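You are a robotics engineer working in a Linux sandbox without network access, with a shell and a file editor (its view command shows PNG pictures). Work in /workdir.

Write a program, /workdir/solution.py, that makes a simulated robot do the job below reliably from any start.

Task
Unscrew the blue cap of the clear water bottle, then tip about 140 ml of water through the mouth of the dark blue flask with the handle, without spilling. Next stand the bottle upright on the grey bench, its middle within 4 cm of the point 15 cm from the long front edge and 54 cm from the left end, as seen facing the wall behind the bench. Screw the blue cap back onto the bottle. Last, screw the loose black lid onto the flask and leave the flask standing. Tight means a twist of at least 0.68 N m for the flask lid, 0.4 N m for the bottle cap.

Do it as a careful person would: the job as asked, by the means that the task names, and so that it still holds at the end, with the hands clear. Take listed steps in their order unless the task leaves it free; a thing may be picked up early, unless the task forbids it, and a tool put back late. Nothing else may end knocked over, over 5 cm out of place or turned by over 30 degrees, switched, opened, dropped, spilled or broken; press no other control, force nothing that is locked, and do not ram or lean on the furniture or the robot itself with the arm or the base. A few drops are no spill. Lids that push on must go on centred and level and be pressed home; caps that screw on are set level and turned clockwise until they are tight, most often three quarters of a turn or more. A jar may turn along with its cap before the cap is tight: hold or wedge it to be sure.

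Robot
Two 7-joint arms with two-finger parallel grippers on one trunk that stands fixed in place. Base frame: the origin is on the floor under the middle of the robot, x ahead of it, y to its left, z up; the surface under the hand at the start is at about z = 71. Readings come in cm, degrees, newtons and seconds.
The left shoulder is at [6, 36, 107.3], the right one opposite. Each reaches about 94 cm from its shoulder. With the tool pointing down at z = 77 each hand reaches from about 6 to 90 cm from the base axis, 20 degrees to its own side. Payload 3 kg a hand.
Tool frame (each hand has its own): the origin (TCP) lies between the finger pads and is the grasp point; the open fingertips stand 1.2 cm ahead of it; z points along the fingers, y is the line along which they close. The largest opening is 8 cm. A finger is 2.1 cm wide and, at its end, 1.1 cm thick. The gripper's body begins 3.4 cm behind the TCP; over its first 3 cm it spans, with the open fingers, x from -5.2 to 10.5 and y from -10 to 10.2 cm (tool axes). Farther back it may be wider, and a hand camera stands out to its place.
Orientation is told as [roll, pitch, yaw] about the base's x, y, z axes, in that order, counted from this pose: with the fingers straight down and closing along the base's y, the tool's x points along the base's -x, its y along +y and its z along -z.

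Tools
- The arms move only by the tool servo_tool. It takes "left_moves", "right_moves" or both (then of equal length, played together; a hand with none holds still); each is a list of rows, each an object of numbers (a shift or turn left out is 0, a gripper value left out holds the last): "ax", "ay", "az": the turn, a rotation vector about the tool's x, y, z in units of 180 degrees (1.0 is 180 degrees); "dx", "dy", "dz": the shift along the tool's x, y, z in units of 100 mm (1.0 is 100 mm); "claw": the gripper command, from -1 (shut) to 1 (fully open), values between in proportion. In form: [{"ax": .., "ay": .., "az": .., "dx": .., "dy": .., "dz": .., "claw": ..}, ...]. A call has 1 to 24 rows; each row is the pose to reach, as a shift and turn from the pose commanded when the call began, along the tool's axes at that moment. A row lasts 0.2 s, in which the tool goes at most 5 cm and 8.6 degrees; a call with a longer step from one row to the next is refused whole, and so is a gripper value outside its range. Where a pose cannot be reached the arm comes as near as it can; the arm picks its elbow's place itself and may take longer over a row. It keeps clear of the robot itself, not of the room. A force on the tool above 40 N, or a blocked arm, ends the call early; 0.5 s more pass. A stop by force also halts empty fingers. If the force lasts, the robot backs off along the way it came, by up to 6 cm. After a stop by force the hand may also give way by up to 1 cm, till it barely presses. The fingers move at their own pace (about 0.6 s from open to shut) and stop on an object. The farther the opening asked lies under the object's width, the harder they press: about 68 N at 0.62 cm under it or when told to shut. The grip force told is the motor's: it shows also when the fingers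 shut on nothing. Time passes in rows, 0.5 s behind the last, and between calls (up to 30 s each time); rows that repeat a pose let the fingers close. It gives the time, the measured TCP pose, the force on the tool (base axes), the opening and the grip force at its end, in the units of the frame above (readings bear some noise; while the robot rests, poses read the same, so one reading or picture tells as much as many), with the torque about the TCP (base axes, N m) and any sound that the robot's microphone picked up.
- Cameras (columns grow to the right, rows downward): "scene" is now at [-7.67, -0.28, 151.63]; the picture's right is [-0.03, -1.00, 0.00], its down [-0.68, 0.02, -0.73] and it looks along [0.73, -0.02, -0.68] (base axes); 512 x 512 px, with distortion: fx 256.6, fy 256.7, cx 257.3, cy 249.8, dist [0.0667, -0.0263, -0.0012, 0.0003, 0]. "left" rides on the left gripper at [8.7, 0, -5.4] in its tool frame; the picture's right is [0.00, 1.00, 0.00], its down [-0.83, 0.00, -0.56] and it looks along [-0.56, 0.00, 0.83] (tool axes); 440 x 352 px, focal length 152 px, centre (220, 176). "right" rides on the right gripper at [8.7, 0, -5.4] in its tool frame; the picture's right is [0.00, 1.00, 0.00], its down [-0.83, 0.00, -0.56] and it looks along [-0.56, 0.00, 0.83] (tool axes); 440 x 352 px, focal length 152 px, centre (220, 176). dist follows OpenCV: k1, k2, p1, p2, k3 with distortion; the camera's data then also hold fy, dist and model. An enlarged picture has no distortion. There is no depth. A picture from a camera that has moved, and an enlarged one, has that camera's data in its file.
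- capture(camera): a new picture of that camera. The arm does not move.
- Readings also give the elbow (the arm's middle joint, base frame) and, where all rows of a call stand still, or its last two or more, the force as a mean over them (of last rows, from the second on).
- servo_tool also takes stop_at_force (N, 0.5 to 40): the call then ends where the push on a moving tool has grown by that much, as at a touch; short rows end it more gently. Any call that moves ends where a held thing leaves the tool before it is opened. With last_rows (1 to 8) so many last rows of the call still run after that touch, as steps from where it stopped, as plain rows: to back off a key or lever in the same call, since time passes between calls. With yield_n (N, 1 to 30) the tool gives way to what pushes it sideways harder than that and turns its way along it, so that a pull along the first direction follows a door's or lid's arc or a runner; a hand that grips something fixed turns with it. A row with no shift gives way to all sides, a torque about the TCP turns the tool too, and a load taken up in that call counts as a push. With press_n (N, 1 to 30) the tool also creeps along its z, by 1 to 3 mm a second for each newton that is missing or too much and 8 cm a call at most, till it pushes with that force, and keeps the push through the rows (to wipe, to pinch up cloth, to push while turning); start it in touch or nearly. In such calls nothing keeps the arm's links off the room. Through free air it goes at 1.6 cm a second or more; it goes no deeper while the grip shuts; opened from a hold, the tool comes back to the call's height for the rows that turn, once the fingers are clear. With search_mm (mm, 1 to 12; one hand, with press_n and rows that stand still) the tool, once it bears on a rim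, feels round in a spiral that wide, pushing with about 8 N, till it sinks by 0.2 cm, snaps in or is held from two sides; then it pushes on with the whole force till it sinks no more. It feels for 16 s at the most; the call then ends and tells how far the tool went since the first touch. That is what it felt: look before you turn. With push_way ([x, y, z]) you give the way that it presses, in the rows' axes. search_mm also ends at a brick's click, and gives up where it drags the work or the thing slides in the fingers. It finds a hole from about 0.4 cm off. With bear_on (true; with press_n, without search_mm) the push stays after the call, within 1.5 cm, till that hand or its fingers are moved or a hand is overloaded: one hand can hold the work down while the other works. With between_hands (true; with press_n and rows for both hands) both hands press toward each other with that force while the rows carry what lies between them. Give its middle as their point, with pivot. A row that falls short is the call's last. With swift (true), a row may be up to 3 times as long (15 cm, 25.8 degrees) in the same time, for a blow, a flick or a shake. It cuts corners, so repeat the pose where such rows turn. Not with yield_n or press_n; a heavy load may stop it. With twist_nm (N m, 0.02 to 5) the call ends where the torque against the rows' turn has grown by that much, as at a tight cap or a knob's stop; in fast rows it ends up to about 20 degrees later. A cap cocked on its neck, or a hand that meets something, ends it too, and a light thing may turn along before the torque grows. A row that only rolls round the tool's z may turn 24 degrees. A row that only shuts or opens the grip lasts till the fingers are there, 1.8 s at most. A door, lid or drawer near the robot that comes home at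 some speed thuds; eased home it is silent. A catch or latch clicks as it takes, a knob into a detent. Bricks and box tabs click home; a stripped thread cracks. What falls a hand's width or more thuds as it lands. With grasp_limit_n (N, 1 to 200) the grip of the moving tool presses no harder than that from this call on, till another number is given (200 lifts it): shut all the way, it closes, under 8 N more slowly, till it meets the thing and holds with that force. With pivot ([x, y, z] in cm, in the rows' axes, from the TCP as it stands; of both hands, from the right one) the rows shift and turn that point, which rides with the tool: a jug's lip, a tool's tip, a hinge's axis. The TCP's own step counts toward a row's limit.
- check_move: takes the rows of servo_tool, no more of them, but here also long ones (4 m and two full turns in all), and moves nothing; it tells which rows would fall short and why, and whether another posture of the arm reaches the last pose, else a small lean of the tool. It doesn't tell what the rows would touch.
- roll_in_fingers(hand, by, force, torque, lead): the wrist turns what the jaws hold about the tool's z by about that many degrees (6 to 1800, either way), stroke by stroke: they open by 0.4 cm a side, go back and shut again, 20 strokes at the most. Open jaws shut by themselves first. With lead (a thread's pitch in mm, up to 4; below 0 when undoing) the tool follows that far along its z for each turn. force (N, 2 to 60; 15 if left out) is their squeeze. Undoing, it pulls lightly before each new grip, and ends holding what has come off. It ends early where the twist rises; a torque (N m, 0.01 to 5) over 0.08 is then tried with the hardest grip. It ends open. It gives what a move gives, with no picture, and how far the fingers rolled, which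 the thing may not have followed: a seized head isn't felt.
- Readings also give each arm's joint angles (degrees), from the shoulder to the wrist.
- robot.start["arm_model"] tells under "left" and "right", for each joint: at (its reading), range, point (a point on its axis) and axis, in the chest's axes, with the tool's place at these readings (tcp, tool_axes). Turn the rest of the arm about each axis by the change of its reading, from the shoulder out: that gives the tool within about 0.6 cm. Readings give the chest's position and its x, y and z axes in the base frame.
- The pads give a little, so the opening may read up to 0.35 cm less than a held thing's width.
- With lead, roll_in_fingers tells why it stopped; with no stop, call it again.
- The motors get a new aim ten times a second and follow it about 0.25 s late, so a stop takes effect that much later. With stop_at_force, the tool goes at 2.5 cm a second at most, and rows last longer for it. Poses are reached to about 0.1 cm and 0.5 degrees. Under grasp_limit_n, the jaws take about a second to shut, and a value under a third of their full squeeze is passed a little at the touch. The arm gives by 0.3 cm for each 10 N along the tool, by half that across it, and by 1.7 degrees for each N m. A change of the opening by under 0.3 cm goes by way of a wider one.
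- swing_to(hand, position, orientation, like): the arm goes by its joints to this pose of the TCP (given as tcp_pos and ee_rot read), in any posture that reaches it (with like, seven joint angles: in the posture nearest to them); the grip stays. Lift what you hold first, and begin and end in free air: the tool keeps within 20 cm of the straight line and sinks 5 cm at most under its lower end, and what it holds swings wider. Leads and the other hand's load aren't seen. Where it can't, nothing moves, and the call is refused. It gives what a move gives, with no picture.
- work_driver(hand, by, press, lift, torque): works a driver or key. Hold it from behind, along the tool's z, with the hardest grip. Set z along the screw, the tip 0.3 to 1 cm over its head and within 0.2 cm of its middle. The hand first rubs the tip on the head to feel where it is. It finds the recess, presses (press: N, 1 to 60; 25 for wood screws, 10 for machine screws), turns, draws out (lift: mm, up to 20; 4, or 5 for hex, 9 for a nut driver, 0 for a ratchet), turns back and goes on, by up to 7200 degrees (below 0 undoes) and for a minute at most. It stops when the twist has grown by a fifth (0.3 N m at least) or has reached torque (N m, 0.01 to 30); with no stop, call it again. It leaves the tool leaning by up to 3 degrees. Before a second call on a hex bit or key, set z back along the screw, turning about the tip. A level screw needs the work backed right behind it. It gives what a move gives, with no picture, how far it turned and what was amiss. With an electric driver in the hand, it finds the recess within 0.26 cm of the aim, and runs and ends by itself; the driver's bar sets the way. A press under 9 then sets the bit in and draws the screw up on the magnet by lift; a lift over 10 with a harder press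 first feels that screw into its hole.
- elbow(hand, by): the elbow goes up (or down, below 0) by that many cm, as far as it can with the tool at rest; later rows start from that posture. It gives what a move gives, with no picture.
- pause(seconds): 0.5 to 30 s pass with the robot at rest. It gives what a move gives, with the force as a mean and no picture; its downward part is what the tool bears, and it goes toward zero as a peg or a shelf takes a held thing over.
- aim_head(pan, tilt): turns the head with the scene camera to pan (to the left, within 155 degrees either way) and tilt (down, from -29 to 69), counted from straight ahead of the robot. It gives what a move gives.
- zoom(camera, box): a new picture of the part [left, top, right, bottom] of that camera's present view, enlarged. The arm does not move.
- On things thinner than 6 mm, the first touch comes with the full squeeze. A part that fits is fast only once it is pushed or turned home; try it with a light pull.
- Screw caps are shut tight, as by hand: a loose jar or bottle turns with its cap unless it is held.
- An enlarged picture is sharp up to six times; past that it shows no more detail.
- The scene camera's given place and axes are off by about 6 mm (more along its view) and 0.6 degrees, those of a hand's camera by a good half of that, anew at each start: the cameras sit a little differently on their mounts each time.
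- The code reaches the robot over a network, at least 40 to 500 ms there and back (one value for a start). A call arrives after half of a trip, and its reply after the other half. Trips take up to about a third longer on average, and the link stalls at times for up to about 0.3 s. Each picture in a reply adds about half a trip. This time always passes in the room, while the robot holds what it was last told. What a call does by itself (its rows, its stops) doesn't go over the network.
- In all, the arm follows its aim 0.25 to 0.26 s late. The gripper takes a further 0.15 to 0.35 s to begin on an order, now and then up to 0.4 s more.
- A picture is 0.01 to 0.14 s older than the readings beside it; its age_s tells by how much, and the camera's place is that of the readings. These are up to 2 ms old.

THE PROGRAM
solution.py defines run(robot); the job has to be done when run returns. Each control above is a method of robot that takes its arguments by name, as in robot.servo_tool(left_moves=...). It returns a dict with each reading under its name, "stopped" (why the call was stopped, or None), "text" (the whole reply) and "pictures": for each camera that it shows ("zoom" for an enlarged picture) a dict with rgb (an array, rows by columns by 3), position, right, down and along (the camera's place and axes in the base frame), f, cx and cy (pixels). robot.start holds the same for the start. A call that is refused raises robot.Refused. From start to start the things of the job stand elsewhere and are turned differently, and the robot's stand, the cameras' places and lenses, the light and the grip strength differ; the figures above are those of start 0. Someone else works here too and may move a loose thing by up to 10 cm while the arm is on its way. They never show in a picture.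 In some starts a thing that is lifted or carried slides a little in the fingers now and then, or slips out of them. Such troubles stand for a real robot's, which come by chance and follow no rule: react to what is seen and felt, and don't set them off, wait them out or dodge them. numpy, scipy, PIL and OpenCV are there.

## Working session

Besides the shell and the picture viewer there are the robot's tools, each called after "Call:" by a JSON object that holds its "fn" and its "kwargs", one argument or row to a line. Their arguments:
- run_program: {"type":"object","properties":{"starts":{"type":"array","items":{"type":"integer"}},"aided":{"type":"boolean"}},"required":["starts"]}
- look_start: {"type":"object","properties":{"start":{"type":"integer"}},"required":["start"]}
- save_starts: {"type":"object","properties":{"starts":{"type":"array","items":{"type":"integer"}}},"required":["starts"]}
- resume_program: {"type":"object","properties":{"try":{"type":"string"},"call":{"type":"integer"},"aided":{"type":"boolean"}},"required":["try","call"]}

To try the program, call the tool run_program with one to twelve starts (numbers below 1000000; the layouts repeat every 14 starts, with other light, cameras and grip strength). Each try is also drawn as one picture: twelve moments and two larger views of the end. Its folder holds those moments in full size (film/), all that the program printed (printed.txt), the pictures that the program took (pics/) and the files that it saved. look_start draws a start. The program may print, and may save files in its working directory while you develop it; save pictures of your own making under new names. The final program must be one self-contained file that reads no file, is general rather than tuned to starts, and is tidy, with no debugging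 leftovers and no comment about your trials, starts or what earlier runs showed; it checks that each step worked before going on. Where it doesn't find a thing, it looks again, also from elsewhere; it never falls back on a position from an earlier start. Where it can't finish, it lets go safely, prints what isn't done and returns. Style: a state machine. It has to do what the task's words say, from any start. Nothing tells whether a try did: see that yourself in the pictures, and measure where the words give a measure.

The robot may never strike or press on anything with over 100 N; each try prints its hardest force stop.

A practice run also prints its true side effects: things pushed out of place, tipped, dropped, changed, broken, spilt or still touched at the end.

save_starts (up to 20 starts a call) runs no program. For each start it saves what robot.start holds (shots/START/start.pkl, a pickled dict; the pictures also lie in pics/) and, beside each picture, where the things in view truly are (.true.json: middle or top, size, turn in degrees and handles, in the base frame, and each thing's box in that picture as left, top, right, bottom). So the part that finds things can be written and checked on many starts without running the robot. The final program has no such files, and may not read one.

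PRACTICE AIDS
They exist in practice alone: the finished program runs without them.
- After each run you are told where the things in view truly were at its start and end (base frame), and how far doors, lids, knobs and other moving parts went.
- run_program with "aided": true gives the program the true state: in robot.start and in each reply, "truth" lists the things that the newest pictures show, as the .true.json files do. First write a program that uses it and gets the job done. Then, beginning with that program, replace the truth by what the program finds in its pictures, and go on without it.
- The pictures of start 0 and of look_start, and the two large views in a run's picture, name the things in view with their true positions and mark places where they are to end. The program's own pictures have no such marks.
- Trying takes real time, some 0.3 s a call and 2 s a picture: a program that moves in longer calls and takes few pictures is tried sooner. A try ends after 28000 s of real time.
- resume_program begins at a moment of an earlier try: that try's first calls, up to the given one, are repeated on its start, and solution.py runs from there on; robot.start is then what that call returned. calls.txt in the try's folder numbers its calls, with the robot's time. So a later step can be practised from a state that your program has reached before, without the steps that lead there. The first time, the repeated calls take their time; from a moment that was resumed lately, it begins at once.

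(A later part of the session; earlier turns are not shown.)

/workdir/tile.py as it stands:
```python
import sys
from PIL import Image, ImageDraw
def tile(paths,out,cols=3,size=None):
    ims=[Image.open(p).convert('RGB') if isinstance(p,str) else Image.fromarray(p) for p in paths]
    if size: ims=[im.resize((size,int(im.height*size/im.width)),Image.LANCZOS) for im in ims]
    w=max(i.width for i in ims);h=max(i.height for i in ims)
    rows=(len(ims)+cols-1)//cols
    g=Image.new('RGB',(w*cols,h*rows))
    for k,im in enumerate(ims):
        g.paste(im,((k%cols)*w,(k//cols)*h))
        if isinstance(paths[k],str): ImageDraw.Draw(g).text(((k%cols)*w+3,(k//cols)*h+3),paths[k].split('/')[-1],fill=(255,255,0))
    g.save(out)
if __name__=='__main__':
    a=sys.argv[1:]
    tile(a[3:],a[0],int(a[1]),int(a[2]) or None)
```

Call:
{"fn": "run_program", "kwargs": {
  "starts": [200,201,202,203,204,205,206,207,208,209,210,211],
  "aided": true
}}

```text
start 200: the program ran to its end; ended at 365 s after 203 calls; force stops 0; side effects: none; picture: runs/012_start200/film.png
truly, at the start (base frame, cm): water bottle middle [49.1, 24.4, 82.5], turned -83.0 degrees; flask middle [49.8, 5.6, 79.5], turned 140.0 degrees; bench front top [50.0, 9.0, 71.0], turned -90.0 degrees; bottle cap middle [49.1, 24.4, 93.6], turned -83.0 degrees
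truly, at the end (base frame, cm): water bottle middle [52.2, 24.7, 82.5], turned -85.0 degrees; flask middle [43.7, 1.8, 79.5], turned -92.0 degrees; bench front top [50.0, 9.0, 71.0], turned -90.0 degrees; bottle cap middle [52.2, 24.7, 93.7], turned 12.0 degrees; flask lid middle [43.7, 3.8, 89.9], turned -5.0 degrees
truly, parts that move: right front corner flap turns from 0 (shut) to 90 (open) degrees: 0 at the start, 0 to 0 on the way, 0 at the end; front wall turns from 0 (shut) to 90 (open) degrees: 0 at the start, 0 to 0 on the way, 0 at the end; right front corner flap turns from 0 (shut) to 90 (open) degrees: 0 at the start, 0 to 0 on the way, 0 at the end; right front corner flap turns from 0 (shut) to 90 (open) degrees: 0 at the start, 0 to 0 on the way, 0 at the end; front wall turns from 0 (shut) to 90 (open) degrees: 0 at the start, 0 to 0 on the way, 0 at the end; front wall turns from 0 (shut) to 90 (open) degrees: 0 at the start, 0 to 0 on the way, 0 at the end; left front corner flap tab turns from 0 (shut) to 60 (open) degrees: -0 at the start, -0 to -0 on the way, -0 at the end; left front corner flap turns from 0 (shut) to 90 (open) degrees: 3.6 at the start, 3.6 to 3.6 on the way, 3.6 at the end
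#92 Poured about 143 ml.
#128 screwed cap True T ['0.61 '] off [0.16,0.01,-0.04]
#192 screwed lid True T ['1.05 '] off [0.07,0.10,-0.05]
#203 All steps are done.
sim 364 real 2500

start 201: the program ran to its end; ended at 275 s after 136 calls; force stops 0; side effects: none; picture: runs/012_start201/film.png
truly, at the start (base frame, cm): water bottle middle [66.4, 20.5, 82.5], turned -18.0 degrees; flask middle [77.6, 0.7, 79.5], turned -105.0 degrees; bench front top [75.0, 4.0, 71.0], turned -90.0 degrees; bottle cap middle [66.4, 20.5, 93.6], turned -18.0 degrees; flask lid middle [74.0, -17.9, 72.8], turned -90.0 degrees
truly, at the end (base frame, cm): water bottle middle [76.5, 18.2, 82.5], turned -23.0 degrees; flask middle [68.9, -3.6, 79.5], turned -96.0 degrees; bench front top [75.0, 4.0, 71.0], turned -90.0 degrees; bottle cap middle [78.9, -25.9, 71.7], turned -138.0 degrees; flask lid middle [73.7, -17.7, 72.8], turned -90.0 degrees; marker cap middle [90.1, -28.9, 72.0], turned 179.0 degrees; black marker pen middle [89.8, -33.8, 71.9], turned 180.0 degrees; order card middle [100.0, -41.5, 71.0], turned -2.0 degrees; right front corner flap middle [105.2, -1.8, 74.0], turned to 0.0 degrees (shut 0.0, open 90.0)
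truly, parts that move: right front corner flap turns from 0 (shut) to 90 (open) degrees: 0 at the start, 0 to 0 on the way, 0 at the end; right front corner flap turns from 0 (shut) to 90 (open) degrees: 0 at the start, 0 to 0 on the way, 0 at the end; front wall turns from 0 (shut) to 90 (open) degrees: 0 at the start, 0 to 0 on the way, 0 at the end; right front corner flap tab turns from 0 (shut) to 60 (open) degrees: 0.1 at the start, 0.1 to 0.1 on the way, 0.1 at the end; front wall turns from 0 (shut) to 90 (open) degrees: 0 at the start, 0 to 0 on the way, 0 at the end; front wall turns from 0 (shut) to 90 (open) degrees: 0 at the start, 0 to 0 on the way, 0 at the end; left front corner flap tab turns from 0 (shut) to 60 (open) degrees: -0 at the start, -0 to -0 on the way, -0 at the end; left front corner flap turns from 0 (shut) to 90 (open) degrees: 3.6 at the start, 3.6 to 3.6 on the way, 3.6 at the end
#105 Poured about 144 ml.
#128 Giving up: the open bottle is nowhere to be seen.
#136 Not done: stand the bottle at its place; screw the cap back on; screw the lid onto the flask.
sim 274 real 2389

start 202: the program ran to its end; ended at 414 s after 215 calls; force stops 0; side effects: none; picture: runs/012_start202/film.png
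truly, at the start (base frame, cm): water bottle middle [60.1, 20.2, 82.5], turned 142.0 degrees; flask middle [61.9, -1.8, 79.5], turned 117.0 degrees; bench front top [55.0, 4.0, 71.0], turned -90.0 degrees; bottle cap middle [60.1, 20.2, 93.6], turned 142.0 degrees; flask lid middle [54.0, -17.9, 72.8], turned -90.0 degrees
truly, at the end (base frame, cm): water bottle middle [57.7, 19.2, 82.5], turned 143.0 degrees; flask middle [49.3, -4.1, 79.5], turned -91.0 degrees; bench front top [55.0, 4.0, 71.0], turned -90.0 degrees; bottle cap middle [57.7, 19.2, 93.7], turned -118.0 degrees; flask lid middle [49.3, -2.2, 89.9], turned 41.0 degrees
truly, parts that move: right front corner flap tab turns from 0 (shut) to 60 (open) degrees: 0.1 at the start, 0.1 to 0.1 on the way, 0.1 at the end; right front corner flap turns from 0 (shut) to 90 (open) degrees: 0 at the start, 0 to 0 on the way, 0 at the end; right front corner flap turns from 0 (shut) to 90 (open) degrees: 0 at the start, 0 to 0 on the way, 0 at the end; front wall turns from 0 (shut) to 90 (open) degrees: 0 at the start, 0 to 0 on the way, 0 at the end; front wall turns from 0 (shut) to 90 (open) degrees: 0 at the start, 0 to 0 on the way, 0 at the end; right side wall turns from 0 (shut) to 90 (open) degrees: 0 at the start, 0 to 0 on the way, 0 at the end; left front corner flap turns from 0 (shut) to 90 (open) degrees: 3.6 at the start, 3.6 to 3.6 on the way, 3.6 at the end; right side wall front tab turns from 0 (shut) to 60 (open) degrees: 0.1 at the start, 0.1 to 0.1 on the way, 0.1 at the end
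#95 Poured about 154 ml.
#130 screwed cap True T ['0.60 '] off [-0.06,-0.13,0.08]
#162 Trying "take_lid" anew: the right hand did not get hold of the lid's wall.
#204 screwed lid True T ['1.10 '] off [0.10,0.05,-0.12]
#215 All steps are done.
sim 413 real 2878

start 203: the program ran to its end; ended at 556 s after 250 calls; force stops 0; side effects: none; picture: runs/012_start203/film.png
truly, at the start (base frame, cm): water bottle middle [68.3, 20.7, 82.5], turned 140.0 degrees; flask middle [74.4, 4.3, 79.5], turned -21.0 degrees; bottle cap middle [68.3, 20.7, 93.6], turned 140.0 degrees
truly, at the end (base frame, cm): water bottle middle [76.5, 18.0, 82.5], turned 140.0 degrees; flask middle [70.9, -3.2, 79.5], turned -36.0 degrees; bench front top [75.0, 4.0, 71.0], turned -90.0 degrees; bottle cap middle [76.5, 18.0, 93.7], turned -153.0 degrees; flask lid middle [69.1, -2.0, 89.9], turned 6.0 degrees
truly, parts that move: front wall turns from 0 (shut) to 90 (open) degrees: 0 at the start, 0 to 0 on the way, 0 at the end; right front corner flap turns from 0 (shut) to 90 (open) degrees: 0 at the start, 0 to 0 on the way, 0 at the end; front wall turns from 0 (shut) to 90 (open) degrees: 0 at the start, 0 to 0 on the way, 0 at the end; front wall turns from 0 (shut) to 90 (open) degrees: 0 at the start, 0 to 0 on the way, 0 at the end; left front corner flap turns from 0 (shut) to 90 (open) degrees: 3.6 at the start, 3.6 to 3.6 on the way, 3.6 at the end; right front corner flap tab turns from 0 (shut) to 60 (open) degrees: 0.1 at the start, 0.1 to 0.1 on the way, 0.1 at the end; left front corner flap tab turns from 0 (shut) to 60 (open) degrees: -0 at the start, -0 to -0 on the way, 0 at the end; right front corner flap turns from 0 (shut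) to 90 (open) degrees: 0 at the start, 0 to 0 on the way, 0 at the end
#110 Poured about 141 ml.
#121 Trying "stand_bottle" anew: the open bottle was not where it had been.
#174 screwed cap True T ['0.59 '] off [-0.14,-0.11,0.01]
#239 screwed lid True T ['0.95 '] off [-0.03,0.03,-0.07]
#250 All steps are done.
sim 555 real 3098

start 204: the program ran to its end; ended at 424 s after 230 calls; force stops 0; side effects: none; picture: runs/012_start204/film.png
truly, at the start (base frame, cm): water bottle middle [54.2, 25.0, 82.5], turned 8.0 degrees; flask middle [58.6, 10.0, 79.5], turned -170.0 degrees; bench front top [60.0, 9.0, 71.0], turned -90.0 degrees; bottle cap middle [54.2, 25.0, 93.6], turned 8.0 degrees
truly, at the end (base frame, cm): water bottle middle [61.2, 23.2, 82.5], turned 5.0 degrees; flask middle [53.6, 2.1, 79.5], turned -93.0 degrees; bench front top [60.0, 9.0, 71.0], turned -90.0 degrees; bottle cap middle [61.2, 23.2, 93.7], turned 66.0 degrees; flask lid middle [53.7, 4.0, 89.9], turned 38.0 degrees
truly, parts that move: right front corner flap turns from 0 (shut) to 90 (open) degrees: 0 at the start, 0 to 0 on the way, 0 at the end; front wall turns from 0 (shut) to 90 (open) degrees: 0 at the start, 0 to 0 on the way, 0 at the end; front wall turns from 0 (shut) to 90 (open) degrees: 0 at the start, 0 to 0 on the way, 0 at the end; front wall turns from 0 (shut) to 90 (open) degrees: 0 at the start, 0 to 0 on the way, 0 at the end; left front corner flap tab turns from 0 (shut) to 60 (open) degrees: -0 at the start, -0 to -0 on the way, 0 at the end; left front corner flap turns from 0 (shut) to 90 (open) degrees: 3.6 at the start, 3.6 to 3.6 on the way, 3.6 at the end; left front corner flap turns from 0 (shut) to 90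 (open) degrees: 1.1 at the start, 1.1 to 1.1 on the way, 1.1 at the end; left front corner flap turns from 0 (shut) to 90 (open) degrees: 3.6 at the start, 3.6 to 3.6 on the way, 3.6 at the end
#101 Poured about 148 ml.
#145 screwed cap True T ['0.60 '] off [-0.04,0.00,-0.07]
#177 Trying "take_lid" anew: the right hand did not get hold of the lid's wall.
#219 screwed lid True T ['0.99 '] off [0.04,0.16,-0.09]
#230 All steps are done.
sim 424 real 2958

start 205: the program ran to its end; ended at 226 s after 115 calls; force stops 0; side effects: none; picture: runs/012_start205/film.png
truly, at the start (base frame, cm): water bottle middle [46.9, 24.2, 82.5], turned -91.0 degrees; flask middle [66.4, 10.4, 79.5], turned 69.0 degrees; bench front top [55.0, 9.0, 71.0], turned -90.0 degrees; bottle cap middle [46.9, 24.2, 93.6], turned -91.0 degrees
truly, at the end (base frame, cm): water bottle middle [56.8, 22.8, 82.5], turned -85.0 degrees; flask middle [52.0, 2.1, 79.5], turned -26.0 degrees; bench front top [55.0, 9.0, 71.0], turned -90.0 degrees
truly, parts that move: right front corner flap turns from 0 (shut) to 90 (open) degrees: 0 at the start, 0 to 0 on the way, 0 at the end; right front corner flap tab turns from 0 (shut) to 60 (open) degrees: 0.1 at the start, 0.1 to 0.1 on the way, 0.1 at the end; right front corner flap turns from 0 (shut) to 90 (open) degrees: 0 at the start, 0 to 0 on the way, 0 at the end; right front corner flap turns from 0 (shut) to 90 (open) degrees: 0 at the start, 0 to 0 on the way, 0 at the end; front wall turns from 0 (shut) to 90 (open) degrees: 0 at the start, 0 to 0 on the way, 0 at the end; front wall turns from 0 (shut) to 90 (open) degrees: 0 at the start, 0 to 0 on the way, 0 at the end; left front corner flap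 turns from 0 (shut) to 90 (open) degrees: 3.6 at the start, 3.6 to 3.6 on the way, 3.6 at the end; right side wall turns from 0 (shut) to 90 (open) degrees: 0 at the start, 0 to 0 on the way, 0 at the end
#72 heard: thud
#72 Trying "pour" anew: stopped in row 13 (right hand): the held thing left the tool; the commanded pose is now the measured one.
#96 Poured about 157 ml.
#108 Giving up: the cap is lost.
#115 Not done: screw the cap back on; screw the lid onto the flask.
sim 226 real 2107

start 206: the program ran to its end; ended at 456 s after 212 calls; force stops 0; side effects: none; picture: runs/012_start206/film.png
truly, at the start (base frame, cm): water bottle middle [63.7, 18.1, 82.5], turned -18.0 degrees; flask middle [70.6, 1.2, 79.5], turned -173.0 degrees; bench front top [60.0, 4.0, 71.0], turned -90.0 degrees; bottle cap middle [63.7, 18.1, 93.6], turned -18.0 degrees
truly, at the end (base frame, cm): water bottle middle [61.7, 18.8, 82.5], turned -25.0 degrees; flask middle [54.3, -3.1, 79.5], turned -87.0 degrees; bench front top [60.0, 4.0, 71.0], turned -90.0 degrees; bottle cap middle [61.7, 18.8, 93.7], turned 44.0 degrees; flask lid middle [54.1, -1.1, 89.9], turned -7.0 degrees
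truly, parts that move: right front corner flap turns from 0 (shut) to 90 (open) degrees: 0 at the start, 0 to 0 on the way, 0 at the end; front wall turns from 0 (shut) to 90 (open) degrees: 0 at the start, 0 to 0 on the way, 0 at the end; right front corner flap tab turns from 0 (shut) to 60 (open) degrees: 0.1 at the start, 0.1 to 0.1 on the way, 0.1 at the end; right front corner flap turns from 0 (shut) to 90 (open) degrees: 0 at the start, 0 to 0 on the way, 0 at the end; right front corner flap turns from 0 (shut) to 90 (open) degrees: 0 at the start, 0 to 0 on the way, 0 at the end; front wall turns from 0 (shut) to 90 (open) degrees: 0 at the start, 0 to 0 on the way, 0 at the end; front wall turns from 0 (shut) to 90 (open) degrees: 0 at the start, 0 to 0 on the way, 0 at the end; left front corner flap turns from 0 (shut) to 90 (open) degrees: 3.6 at the start, 3.6 to 3.6 on the way, 3.6 at the end
#104 Poured about 141 ml.
#140 screwed cap True T ['0.58 '] off [0.08,-0.05,-0.14]
#201 screwed lid True T ['0.99 '] off [0.04,0.18,-0.08]
#212 All steps are done.
sim 455 real 3148

start 207: the program ran to its end; ended at 492 s after 220 calls; force stops 0; side effects: none; picture: runs/012_start207/film.png
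truly, at the start (base frame, cm): water bottle middle [48.6, 18.7, 82.5], turned 47.0 degrees; flask middle [47.1, -5.5, 79.5], turned -127.0 degrees; bench front top [55.0, 4.0, 71.0], turned -90.0 degrees; bottle cap middle [48.6, 18.7, 93.6], turned 47.0 degrees
truly, at the end (base frame, cm): water bottle middle [57.8, 18.9, 82.5], turned 46.0 degrees; flask middle [48.5, -3.7, 79.5], turned -93.0 degrees; bench front top [55.0, 4.0, 71.0], turned -90.0 degrees; bottle cap middle [57.8, 18.9, 93.7], turned 139.0 degrees; flask lid middle [48.5, -1.7, 89.9], turned 42.0 degrees
truly, parts that move: right front corner flap turns from 0 (shut) to 90 (open) degrees: 0 at the start, 0 to 0 on the way, 0 at the end; front wall turns from 0 (shut) to 90 (open) degrees: 0 at the start, 0 to 0 on the way, 0 at the end; front wall turns from 0 (shut) to 90 (open) degrees: 0 at the start, 0 to 0 on the way, 0 at the end; front wall turns from 0 (shut) to 90 (open) degrees: 0 at the start, 0 to 0 on the way, 0 at the end; left front corner flap tab turns from 0 (shut) to 60 (open) degrees: -0 at the start, -0 to -0 on the way, -0 at the end; left front corner flap turns from 0 (shut) to 90 (open) degrees: 3.6 at the start, 3.6 to 3.6 on the way, 3.6 at the end; left front corner flap turns from 0 (shut) to 90 (open) degrees: 3.6 at the start, 3.6 to 3.6 on the way, 3.6 at the end; left front corner flap turns from 0 (shut) to 90 (open) degrees: 1.1 at the start, 1.1 to 1.1 on the way, 1.1 at the end
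#98 Poured about 143 ml.
#134 screwed cap True T ['0.63 '] off [0.04,0.08,-0.04]
#166 Trying "take_lid" anew: the right hand did not get hold of the lid's wall.
#209 screwed lid True T ['0.97 '] off [-0.05,0.22,-0.14]
#220 All steps are done.
sim 491 real 2838

start 208: the program ran to its end; ended at 405 s after 208 calls; force stops 0; side effects: none; picture: runs/012_start208/film.png
truly, at the start (base frame, cm): water bottle middle [54.4, 20.8, 82.5], turned -161.0 degrees; flask middle [61.2, 0.5, 79.5], turned 99.0 degrees; bench front top [55.0, 4.0, 71.0], turned -90.0 degrees; bottle cap middle [54.4, 20.8, 93.6], turned -161.0 degrees
truly, at the end (base frame, cm): water bottle middle [56.9, 19.4, 82.5], turned -164.0 degrees; flask middle [50.7, -2.5, 79.5], turned -38.0 degrees; bench front top [55.0, 4.0, 71.0], turned -90.0 degrees; bottle cap middle [56.9, 19.4, 93.7], turned -70.0 degrees; flask lid middle [49.0, -1.3, 89.9], turned 7.0 degrees
truly, parts that move: right front corner flap tab turns from 0 (shut) to 60 (open) degrees: 0.1 at the start, 0.1 to 0.1 on the way, 0.1 at the end; right front corner flap turns from 0 (shut) to 90 (open) degrees: 0 at the start, 0 to 0 on the way, 0 at the end; right front corner flap turns from 0 (shut) to 90 (open) degrees: 0 at the start, 0 to 0 on the way, 0 at the end; front wall turns from 0 (shut) to 90 (open) degrees: 0 at the start, 0 to 0 on the way, 0 at the end; front wall turns from 0 (shut) to 90 (open) degrees: 0 at the start, 0 to 0 on the way, 0 at the end; right side wall front tab turns from 0 (shut) to 60 (open) degrees: 0.1 at the start, 0.1 to 0.1 on the way, 0.1 at the end; left front corner flap tab turns from 0 (shut) to 60 (open) degrees: -0 at the start, -0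 to -0 on the way, -0 at the end; left front corner flap turns from 0 (shut) to 90 (open) degrees: 3.6 at the start, 3.6 to 3.6 on the way, 3.6 at the end
#95 Poured about 144 ml.
#131 screwed cap True T ['0.60 '] off [0.10,-0.08,-0.01]
#197 screwed lid True T ['0.96 '] off [-0.02,0.18,-0.08]
#208 All steps are done.
sim 405 real 2828

start 209: the program ran to its end; ended at 493 s after 216 calls; force stops 0; side effects: none; picture: runs/012_start209/film.png
truly, at the start (base frame, cm): water bottle middle [53.0, 21.6, 82.5], turned -119.0 degrees; flask middle [51.9, -4.7, 79.5], turned 14.0 degrees; bench front top [60.0, 4.0, 71.0], turned -90.0 degrees; bottle cap middle [53.0, 21.6, 93.6], turned -119.0 degrees; flask lid middle [59.0, -17.9, 72.8], turned -90.0 degrees
truly, at the end (base frame, cm): water bottle middle [62.2, 18.4, 82.5], turned -115.0 degrees; flask middle [56.4, -3.2, 79.5], turned -35.0 degrees; bench front top [60.0, 4.0, 71.0], turned -90.0 degrees; bottle cap middle [62.2, 18.4, 93.7], turned -26.0 degrees; flask lid middle [54.7, -2.1, 89.9], turned 7.0 degrees
truly, parts that move: right front corner flap turns from 0 (shut) to 90 (open) degrees: 0 at the start, 0 to 0 on the way, 0 at the end; right front corner flap tab turns from 0 (shut) to 60 (open) degrees: 0.1 at the start, 0.1 to 0.1 on the way, 0.1 at the end; right front corner flap turns from 0 (shut) to 90 (open) degrees: 0 at the start, 0 to 0 on the way, 0 at the end; right front corner flap turns from 0 (shut) to 90 (open) degrees: 0 at the start, 0 to 0 on the way, 0 at the end; front wall turns from 0 (shut) to 90 (open) degrees: 0 at the start, 0 to 0 on the way, 0 at the end; front wall turns from 0 (shut) to 90 (open) degrees: 0 at the start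, 0 to 0 on the way, 0 at the end; left front corner flap tab turns from 0 (shut) to 60 (open) degrees: -0 at the start, -0 to -0 on the way, -0 at the end; right side wall front tab turns from 0 (shut) to 60 (open) degrees: 0.1 at the start, 0.1 to 0.1 on the way, 0.1 at the end
#104 Poured about 147 ml.
#140 screwed cap True T ['0.61 '] off [-0.04,-0.04,-0.03]
#205 screwed lid True T ['0.97 '] off [0.03,-0.05,-0.13]
#216 All steps are done.
sim 493 real 3198

start 210: the program ran to its end; ended at 427 s after 222 calls; force stops 1, the hardest at 40 N; side effects: none; picture: runs/012_start210/film.png
truly, at the start (base frame, cm): water bottle middle [65.5, 16.9, 82.5], turned 157.0 degrees; flask middle [52.1, 3.5, 79.5], turned 13.0 degrees; bench front top [60.0, -1.0, 71.0], turned -90.0 degrees; bottle cap middle [65.5, 16.9, 93.6], turned 157.0 degrees
truly, at the end (base frame, cm): water bottle middle [63.1, 14.2, 82.5], turned 155.0 degrees; flask middle [55.8, -7.6, 79.5], turned -38.0 degrees; bench front top [60.0, -1.0, 71.0], turned -90.0 degrees; bottle cap middle [63.1, 14.2, 93.7], turned -134.0 degrees; flask lid middle [54.1, -6.3, 89.9], turned 6.0 degrees
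truly, parts that move: front wall turns from 0 (shut) to 90 (open) degrees: 0 at the start, 0 to 0 on the way, 0 at the end; left front corner flap turns from 0 (shut) to 90 (open) degrees: 3.6 at the start, 3.6 to 3.6 on the way, 3.6 at the end; right front corner flap turns from 0 (shut) to 90 (open) degrees: 0 at the start, 0 to 0 on the way, 0 at the end; left front corner flap turns from 0 (shut) to 90 (open) degrees: 3.6 at the start, 3.6 to 3.6 on the way, 3.6 at the end; left front corner flap turns from 0 (shut) to 90 (open) degrees: 1.1 at the start, 1.1 to 1.1 on the way, 1.1 at the end; left side wall turns from 0 (shut) to 90 (open) degrees: 2.5 at the start, 2.5 to 2.5 on the way, 2.5 at the end; left side wall turns from 0 (shut) to 90 (open) degrees: 2.2 at the start, 2.2 to 2.2 on the way, 2.2 at the end; front wall turns from 0 (shut) to 90 (open) degrees: 0 at the start, 0 to 0 on the way, 0 at the end
#110 Poured about 152 ml.
#145 screwed cap True T ['0.59 '] off [0.07,0.06,-0.11]
#211 screwed lid True T ['1.04 '] off [0.11,0.27,-0.09]
#222 All steps are done.
sim 427 real 3093

start 211: the program ran to its end; ended at 401 s after 216 calls; force stops 0; side effects: none; picture: runs/012_start211/film.png
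truly, at the start (base frame, cm): water bottle middle [55.3, 15.5, 82.5], turned 36.0 degrees; flask middle [67.3, -3.5, 79.5], turned 5.0 degrees; bench front top [60.0, -1.0, 71.0], turned -90.0 degrees; bottle cap middle [55.3, 15.5, 93.6], turned 36.0 degrees; flask lid middle [59.0, -22.9, 72.8], turned -90.0 degrees; marker cap middle [75.0, -33.9, 72.0], turned 179.0 degrees
truly, at the end (base frame, cm): water bottle middle [62.8, 13.9, 82.5], turned 35.0 degrees; flask middle [55.5, -8.3, 79.5], turned -40.0 degrees; bench front top [60.0, -1.0, 71.0], turned -90.0 degrees; flask lid middle [53.8, -7.0, 89.9], turned -3.0 degrees; bottle cap middle [62.8, 13.9, 93.7], turned 130.0 degrees
truly, parts that move: right front corner flap tab turns from 0 (shut) to 60 (open) degrees: 0.1 at the start, 0.1 to 0.1 on the way, 0.1 at the end; right front corner flap turns from 0 (shut) to 90 (open) degrees: 0 at the start, 0 to 0 on the way, 0 at the end; right front corner flap turns from 0 (shut) to 90 (open) degrees: 0 at the start, 0 to 0 on the way, 0 at the end; front wall turns from 0 (shut) to 90 (open) degrees: 0 at the start, 0 to 0 on the way, 0 at the end; front wall turns from 0 (shut) to 90 (open) degrees: 0 at the start, 0 to 0 on the way, 0 at the end; left front corner flap turns from 0 (shut) to 90 (open) degrees: 3.6 at the start, 3.6 to 3.6 on the way, 3.6 at the end; left front corner flap tab turns from 0 (shut) to 60 (open) degrees: -0 at the start, -0 to -0 on the way, -0 at the end; left front corner flap turns from 0 (shut) to 90 (open) degrees: 3.6 at the start, 3.6 to 3.6 on the way, 3.6 at the end
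#107 Poured about 140 ml.
#142 screwed cap True T ['0.58 '] off [0.05,0.03,0.03]
#205 screwed lid True T ['0.98 '] off [0.07,0.13,-0.05]
#216 All steps are done.
sim 401 real 2924
```

```bash
cd /workdir; echo == 201; awk '/Poured about/{f=1} f' runs/012_start201/log.txt | head -30 | cut -c1-190; echo == 203;  awk '/Poured about/{f=1} f' runs/012_start203/log.txt | head -26 | cut -c1-190; echo == 210; grep -B6 -A5 "STOP [a-zA-Z]" runs/012_start210/log.txt | cut -c1-200
```

```text
== 201
Poured about 144 ml.
106 t219 stand_bottle>tilt_to L7  [81.89,7.62,88.24] az-55 t54.9 F[0.9,0.5,-1.7] T0.01 g6.02/25 
   107 z37 see open bottle [74.27,2.12,94.89] s0.98 a54.9 yaw -20.0 tilt 55 ERR [0.01,0.05,0.04] inleft [11.51,-0.04,0.22]
108 t222 stand_bottle>tilt_to L13  [82.27,7.91,84.09] az-55 t0.3 F[-0.5,0.1,-0.9] T-0.02 g5.99/25 
109 t225 stand_bottle L9  [76.37,18.52,84.01] az-70 t0.2 F[0.5,0.8,-1.0] T-0.06 g5.99/25 
110 t226 stand_bottle L4 stop=4 [76.31,18.47,82.40] az-70 t0.2 F[-0.5,-0.1,-1.4] T-0.01 g5.99/25 
111 t229 stand_bottle L18 stop=4 [76.36,18.43,80.98] az-70 t0.1 F[0.7,0.1,0.0] T-0.01 g5.99/26 STOP8 
112 t230 stand_bottle L1  [76.36,18.43,80.98] az-70 t0.1 F[-0.09,-0.25,0.23] T0.00 g7.98/0 
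113 t231 stand_bottle>watch R5  [66.96,10.94,102.78] y37 l0.1 F[0.6,0.4,-0.1] T0.01 g3.12/68 
   114 z38 see open bottle NONE yaw -23.0 tilt 0 true [76.50,18.20,92.50]
   115 z39 see open bottle NONE yaw -23.0 tilt 0 true [76.50,18.20,92.50]
   116 z40 see open bottle NONE yaw -23.0 tilt 0 true [76.50,18.20,92.50]
117 t238 stand_bottle>go_to_lookout R13  [48.01,-31.80,113.95] y0 l0.1 F[0.7,0.6,-0.9] T0.00 g3.12/68 
   118 z41 see open bottle NONE yaw -23.0 tilt 0 true [76.50,18.20,92.50]
   119 z42 see open bottle NONE yaw -23.0 tilt 0 true [76.50,18.20,92.50]
   120 z43 see open bottle NONE yaw -23.0 tilt 0 true [76.50,18.20,92.50]
121 t245 stand_bottle>go_to_lookout R7  [58.17,-13.95,118.07] y0 l0.1 F[-0.7,-0.1,-0.6] T0.02 g3.12/68 
   122 z44 see open bottle NONE yaw -23.0 tilt 0 true [76.50,18.20,92.50]
   123 z45 see open bottle NONE yaw -23.0 tilt 0 true [76.50,18.20,92.50]
   124 z46 see open bottle NONE yaw -23.0 tilt 0 true [76.50,18.20,92.50]
125 t252 stand_bottle>go_to_lookout R10  [38.16,-42.04,111.90] y0 l0.2 F[1.1,1.2,0.1] T-0.01 g3.12/68 
   126 z47 see open bottle NONE yaw -23.0 tilt 0 true [76.50,18.20,92.50]
   127 z48 see open bottle NONE yaw -23.0 tilt 0 true [76.50,18.20,92.50]
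   128 z49 see open bottle NONE yaw -23.0 tilt 0 true [76.50,18.20,92.50]
Giving up: the open bottle is nowhere to be seen.
129 t259 lay_aside R13  [79.14,-25.83,99.38] y8 l47.8 F[0.0,0.6,-0.7] T0.01 g3.12/68 
130 t261 lay_aside R7  [78.99,-25.95,79.72] y8 l47.8 F[0.2,0.4,0.1] T0.00 g3.12/68 
131 t264 lay_aside R21 stop=4 [79.06,-26.02,74.82] y8 l47.5 F[0.4,-0.2,1.4] T0.00 g3.12/68 STOP14
132 t266 free_right R1  [78.94,-25.98,74.81] y8 l48.0 F[0.0,-0.12,0.26] T0.02 g7.99/0 
133 t268 free_right R8  [78.77,-25.80,99.52] y8 l47.9 F[1.2,0.1,0.9] T0.00 g7.99/0 
== 203
Poured about 141 ml.
111 t266 stand_bottle>tilt_to L7  [81.93,7.29,88.36] az-55 t55.0 F[-0.6,0.8,-2.3] T0.02 g6.11/26 
   112 z37 see open bottle [74.20,1.63,95.06] s0.96 a55.0 yaw 143.0 tilt 55 ERR [-0.07,-0.11,0.03] inleft [11.69,0.01,0.26]
113 t270 stand_bottle>tilt_to L13  [82.18,7.35,83.98] az-55 t0.4 F[-0.9,0.2,-1.4] T0.01 g6.11/27 
114 t273 stand_bottle L9  [76.39,18.14,83.79] az-70 t0.3 F[-0.1,-0.3,-1.5] T0.03 g6.11/26 
115 t274 stand_bottle L4 stop=4 [76.25,18.25,82.40] az-70 t0.3 F[0.1,-0.6,0.0] T0.00 g6.11/27 
116 t277 stand_bottle L18 stop=4 [76.35,18.23,80.99] az-70 t0.3 F[0.2,0.3,0.0] T0.03 g6.11/27 STOP7 
117 t278 stand_bottle L1  [76.35,18.23,80.99] az-70 t0.3 F[0.24,0.04,-0.2] T-0.01 g8.00/0 
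118 t280 stand_bottle>watch R5  [67.31,11.11,102.43] y38 l0.2 F[-0.4,0.0,0.0] T0.02 g3.14/62 
   119 z38 see open bottle NONE yaw 140.0 tilt 0 true [76.50,18.00,92.50]
   120 z39 see open bottle NONE yaw 140.0 tilt 0 true [76.50,18.00,92.50]
   121 z40 see open bottle [75.19,18.12,92.67] s1.00 a0.0 yaw 140.0 tilt 0 ERR [-1.31,0.12,0.17]
Trying "stand_bottle" anew: the open bottle was not where it had been.
122 t287 take_bottle>free_left L6  [72.90,27.35,80.94] az-70 t0.3 F[0.4,-0.7,-0.4] T-0.02 g8.00/0 
123 t291 take_bottle>go_to_lookout R13  [48.01,-31.63,113.84] y-0 l0.1 F[-1.1,0.4,0.5] T0.02 g3.14/61 
124 t294 take_bottle>free_left L9  [73.00,27.25,108.37] az-70 t0.2 F[-0.3,0.4,0.6] T-0.01 g8.00/0 
125 t296 take_bottle>free_left L8  [54.01,45.95,107.45] az-69 t0.3 F[-0.3,-0.4,-0.1] T0.00 g8.00/0 
126 t300 take_bottle>watch R16  [70.38,5.34,103.66] y110 l0.1 F[0.1,0.6,-0.2] T-0.02 g3.14/61 
   127 z41 see open bottle [76.43,18.04,92.55] s0.96 a0.0 yaw 140.0 tilt 0 ERR [-0.07,0.04,0.05]
128 t303 take_bottle>reach_in L3  [54.01,45.99,108.14] az-70 t0.3 F[0.2,0.3,-0.1] T0.02 g8.00/0 
129 t306 take_bottle>reach_in L9  [74.51,23.78,108.11] az-70 t0.3 F[0.6,0.5,-1.3] T0.02 g8.00/0 
   130 z42 see open bottle [76.44,18.14,92.47] s0.95 a0.0 yaw 140.0 tilt 0 ERR [-0.06,0.14,-0.03]
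131 t310 take_bottle>reach_in L9  [72.78,28.60,81.22] az-70 t0.2 F[-0.3,-0.2,0.5] T-0.01 g8.00/0 
   132 z43 see open bottle [76.42,18.04,92.56] s0.96 a0.0 yaw 140.0 tilt 0 ERR [-0.08,0.04,0.06]
133 t314 take_bottle>reach_in L5 stop=8 [74.75,23.30,81.08] az-70 t0.2 F[0.3,1.1,-0.2] T0.03 g8.00/0 
   134 z44 see open bottle [76.43,18.08,92.51] s0.95 a0.0 yaw 140.0 tilt 0 ERR [-0.07,0.08,0.01]
== 210
184 t364 set_lid>set_on R12  [54.25,-6.42,104.13] y211 l0.1 F[-0.6,0.6,-1.0] T-0.01 g6.82/62 
   185 z61 see flask [54.24,-6.50,88.09] s1.00 a0.0 yaw -34.0 tilt 0 ERR [0.08,0.02,0.09]
   186 z62 see lid [54.28,-6.38,102.19] s0.76 a0.2 yaw -3.0 tilt 0 ERR [0.07,0.01,-0.01] inright [0.04,-0.02,1.94]
187 t368 set_lid>set_on R8  [54.30,-6.52,92.83] y212 l0.4 F[0.9,0.9,0.0] T0.00 g6.82/62 
   188 z63 see lid [54.31,-6.47,90.92] s0.68 a0.4 yaw -3.0 tilt 0 ERR [0.01,0.03,0.02] inright [0.04,-0.04,1.91]
189 t371 set_lid>set_on R3  [54.28,-6.49,91.60] y212 l0.4 F[-0.1,-0.5,-0.2] T0.00 g6.82/62 
190 t374 set_lid>set_on R12 stop=4 [54.10,-6.44,90.44] y212 l0.5 F[1.3,0.6,-0.9] T-0.06 g6.82/62 STOP row 8 (left hand): the force on the tool passed its limit at 40 N (the readings are from after the
191 t375 set_lid>set_on R1  [54.12,-6.44,90.54] y212 l0.5 F[-0.02,-0.06,-0.83] T-0.03 g7.99/0 
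   least_lean 0
192 t376 screw_lid>grip_anew R3  [54.21,-6.53,90.49] y211 l0.1 F[-0.2,0.1,0.3] T0.00 g7.99/0 
193 t378 screw_lid>grip_anew R1 gras=200.0 [54.19,-6.54,90.52] y211 l0.1 F[-1.18,1.57,0.21] T0.02 g6.84/62 
194 t382 screw_lid>screw_down R14 pres=6 twis=0.2 [54.23,-6.43,90.37] y77 l0.2 F[-2.3,1.4,4.8] T0.07 g6.84/62 
```

```bash
cd /workdir; grep -B14 -A10 "thud" runs/012_start205/log.txt | cut -c1-230; ls runs/012_start205/ runs/012_start205/film; grep -n "^7[0-4]" runs/012_start205/calls.txt | cut -c1-200
```

```text
58 t86 unscrew_cap>reach_down R1 gras=200.0 [46.90,24.20,94.20] y-34 l0.1 F[-1.2,-0.45,-0.08] T-0.01 g3.14/65 
59 t92 unscrew_cap>take_off R23  [46.85,24.12,94.45] y236 l0.2 F[-3.3,-0.4,0.9] T0.06 g3.14/66 
60 t93 unscrew_cap>grip_anew R1  [46.94,24.11,94.37] y236 l0.3 F[-1.3,-0.12,1.11] T0.02 g4.61/0 
61 t94 unscrew_cap>grip_anew R3  [46.92,24.13,94.38] y236 l0.3 F[0.8,-0.2,-0.4] T-0.05 g4.61/0 
62 t96 unscrew_cap>grip_anew R9  [46.89,24.35,94.49] y56 l0.3 F[-0.2,-1.1,0.1] T-0.01 g4.61/0 
63 t98 unscrew_cap>grip_anew R3  [46.94,24.27,94.47] y56 l0.3 F[0.5,-0.4,0.3] T0.00 g4.61/0 
64 t99 unscrew_cap>grip_anew R1 gras=200.0 [46.88,24.28,94.47] y56 l0.3 F[-0.3,0.44,0.93] T0.02 g3.12/65 
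65 t101 unscrew_cap>take_off R5  [46.80,24.14,94.50] y116 l0.2 F[-0.7,3.3,0.3] T0.05 g3.12/65 
66 t103 unscrew_cap>take_off R8 stop=6 [46.86,24.13,96.74] y116 l0.2 F[-0.3,-0.1,-0.8] T0.01 g3.12/65 
67 t105 unscrew_cap>take_off R4  [46.87,24.02,101.77] y116 l0.2 F[0.4,0.0,0.3] T0.03 g3.12/65 
68 t106 lift_bottle L4  [46.71,24.46,83.87] az-70 t0.1 F[-0.7,0.9,-3.0] T0.00 g5.95/30 
69 t126 lift_bottle>weigh L0 seco=20 [46.71,24.46,83.86] az-70 t0.1 F[0.01,-0.02,-2.62] T-0.01 g5.95/30 
   70 z25 see open bottle [46.80,24.26,95.45] s1.00 a0.1 yaw -85.0 tilt 0 ERR [0.02,0.15,0.05] inleft [11.59,-0.03,0.24]
71 t128 pour R3  [46.98,23.92,102.55] y116 l0.2 F[0.3,0.8,-0.7] T0.02 g3.12/65 
72 t132 pour R13  [53.64,5.32,104.18] y35 l0.2 F[-0.2,0.0,0.0] T0.01 g0.00/46 STOP row 13 (right hand): the held thing left the tool; the commanded pose is now the measured one heard: thud
Trying "pour" anew: stopped in row 13 (right hand): the held thing left the tool; the commanded pose is now the measured one.
73 t133 pour R3  [53.49,5.30,104.16] y35 l0.2 F[0.5,0.3,-0.3] T-0.02 g0.00/47 
   74 z26 see flask [50.27,3.00,88.16] s1.00 a0.0 yaw -26.0 tilt 0 ERR [0.16,-0.02,0.16]
75 t136 pour L13  [63.48,12.51,83.93] az-55 t0.2 F[0.5,-0.6,-2.4] T-0.02 g5.90/32 
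76 t139 pour>tilt_to L13  [63.12,12.36,88.23] az-55 t55.0 F[0.2,-0.9,-2.9] T0.04 g5.88/33 
   77 z27 see open bottle [56.51,7.27,94.19] s1.00 a55.0 yaw -63.0 tilt 55 ERR [0.12,0.06,0.05] inleft [10.24,-0.10,0.38]
   78 z28 see flask [50.28,3.00,88.16] s1.00 a0.0 yaw -26.0 tilt 0 ERR [0.17,-0.02,0.16]
79 t142 pour>tilt_to L6  [60.06,10.25,89.27] az-55 t70.1 F[-0.7,-0.2,-2.2] T0.00 g5.88/33 
   80 z29 see open bottle [52.53,4.44,92.72] s1.00 a70.1 yaw -60.0 tilt 70 ERR [0.12,0.04,-0.09] inleft [10.11,-0.01,0.43]
   81 z30 see flask [50.27,3.00,88.18] s0.99 a0.0 yaw -26.0 tilt 0 ERR [0.16,-0.02,0.18]
runs/012_start205/:
calls.txt
film
film.png
log.txt
pics
printed.txt
solution.py
trace.pkl

runs/012_start205/film:
00_0s.png
01_11s.png
02_24s.png
03_43s.png
04_58s.png
05_80s.png
06_92s.png
07_127s.png
08_144s.png
09_176s.png
10_197s.png
11_226s.png
70:70 126.6 s zoom
71:71 128.0 s servo_tool
72:72 131.6 s servo_tool
73:73 132.8 s servo_tool
74:74 132.8 s zoom
```

View /workdir/runs/012_start205/film.png

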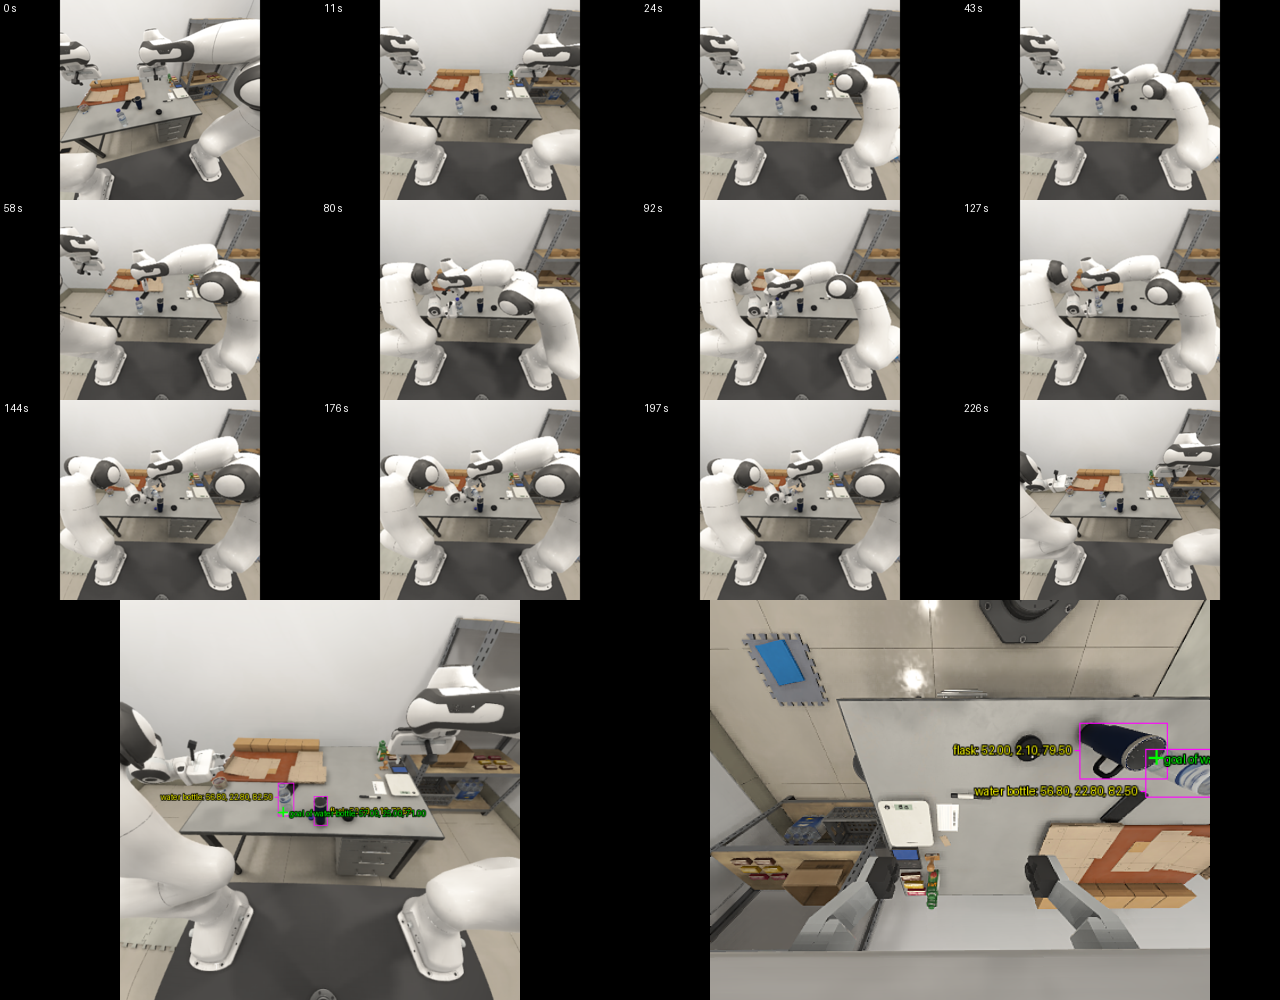

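```bash
cd /workdir; ls runs/012_start201/pics | sed -n 38,56p | tr '\n' ' '; Z=($(ls runs/012_start201/pics/*_zoom.png)); Y=($(ls runs/012_start203/pics/*_zoom.png)); python3 tile.py /tmp/a.png 3 420 ${Z[37]} ${Z[38]} ${Z[39]} ${Z[41]} ${Z[44]} ${Y[39]}
```

```text
036_zoom.png 040_zoom.json 040_zoom.png 042_zoom.json 042_zoom.png 052_zoom.json 052_zoom.png 055_zoom.json 055_zoom.png 057_zoom.json 057_zoom.png 060_zoom.json 060_zoom.png 062_zoom.json 062_zoom.png 065_zoom.json 065_zoom.png 067_zoom.json 067_zoom.png 
```

View /tmp/a.png

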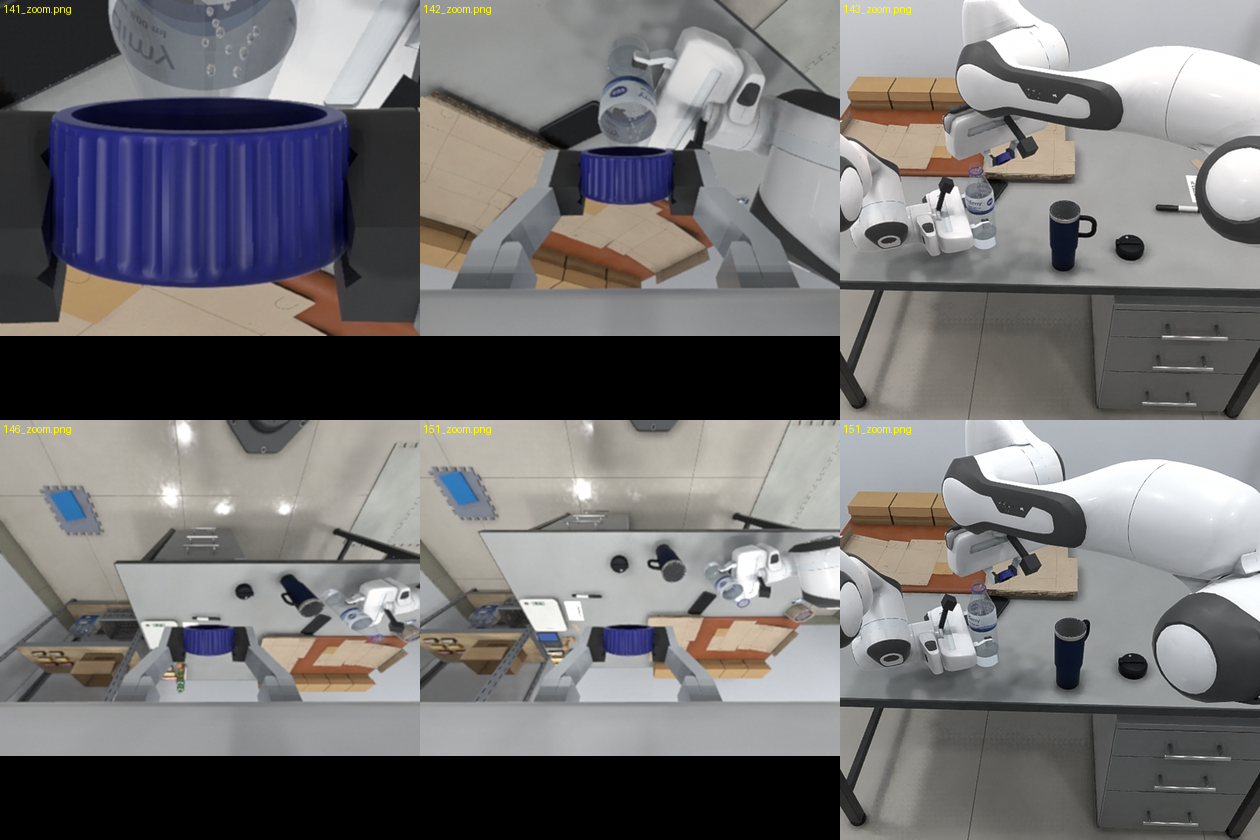

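```bash
cd /workdir; for s in 200 201 202 203 204 205 206 207 208 209 210 211; do f=runs/012_start$s/log.txt; echo -n "$s L:"; grep -o "inleft \[[^]]*\]" $f | sed 's/inleft \[//; s/,.*,/,/; s/\]//' | awk -F, '{printf "%.1f ", $1}' | tr ' ' '\n' | uniq | tr '\n' ' '; echo -n " R:"; grep -o "inright \[[^]]*\]" $f | sed 's/inright //' | tr '\n' ' '; echo; done; for s in 202 205 210; do echo == $s; grep -E "lift_bottle>weigh|pour>weigh|pour>tilt_to" runs/012_start$s/log.txt | awk '{for(i=1;i<=NF;i++){if($i~/^t[0-9]+\.[0-9]$/)t=$i; if($i~/^F\[/)F=$i}; split(F,a,","); if($3~/weigh/) printf "%s %s %s w%s | ", $2,t,$5,a[3]}'; echo; done
```

```text
200 L:11.4 11.2 11.3 11.2  R:[0.18,-0.02,-0.33] [0.19,-0.03,-0.33] [-0.27,0.08,2.08] [-0.11,0.05,2.01] 
201 L:11.7 11.6 11.4 11.5 11.6 11.5  R:
202 L:11.5 11.4  R:[-0.16,0.05,-0.13] [-0.19,0.00,-0.15] [-0.11,0.01,2.00] [-0.11,0.03,1.96] 
203 L:11.6 11.5 11.6 11.7  R:[0.01,-0.06,-0.26] [0.03,-0.06,-0.23] [-0.23,0.04,1.83] [-0.26,-0.01,1.74] 
204 L:11.5 11.6  R:[0.08,0.14,-0.41] [0.06,0.10,-0.43] [0.02,0.04,1.80] [0.01,0.01,1.79] 
205 L:11.6 10.2 10.1 10.2  R:
206 L:11.6 11.4  R:[0.08,-0.02,-0.21] [0.08,-0.04,-0.23] [-0.19,0.10,1.95] [-0.15,0.08,1.89] 
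207 L:11.4 11.5 11.6 11.4  R:[-0.04,0.01,-0.11] [0.02,-0.02,-0.14] [0.01,-0.03,1.84] [0.05,-0.11,1.84] 
208 L:11.5 11.3 11.2 11.3 11.2  R:[0.13,-0.12,-0.28] [0.14,-0.08,-0.29] [-0.03,0.04,1.82] [-0.01,-0.01,1.83] 
209 L:11.4 11.3 11.2 11.3 11.4 11.3  R:[-0.09,-0.01,-0.30] [-0.11,0.04,-0.30] [-0.29,0.02,1.92] [-0.28,0.04,1.89] 
210 L:11.6 11.4 11.3 11.4  R:[-0.03,0.11,-0.26] [-0.04,0.08,-0.21] [0.04,-0.02,1.94] [0.04,-0.04,1.91] 
211 L:11.4 11.3 11.4  R:[0.04,-0.05,-0.29] [0.09,-0.04,-0.35] [0.11,-0.04,1.87] [0.14,-0.03,1.83] 
== 202
t136 t0.4 seco=20 w-2.54] | t161 t89.6 seco=3 w-2.18] | t169 t91.0 seco=3 w-1.8] | t181 t93.1 seco=7 w-1.37] | t193 t93.8 seco=7 w-1.14] | t204 t78.1 seco=8 w-1.03] | 
== 205
t126 t0.1 seco=20 w-2.62] | t152 t89.0 seco=3 w-2.39] | t160 t90.7 seco=3 w-1.98] | t172 t93.2 seco=7 w-1.33] | t184 t93.2 seco=7 w-1.12] | t194 t77.9 seco=8 w-1.08] | 
== 210
t157 t0.2 seco=20 w-2.61] | t181 t88.9 seco=3 w-2.25] | t189 t90.9 seco=3 w-1.86] | t201 t93.0 seco=7 w-1.36] | t213 t93.0 seco=7 w-1.37] | t225 t93.0 seco=7 w-1.16] | t236 t78.5 seco=8 w-1.12] | 
```

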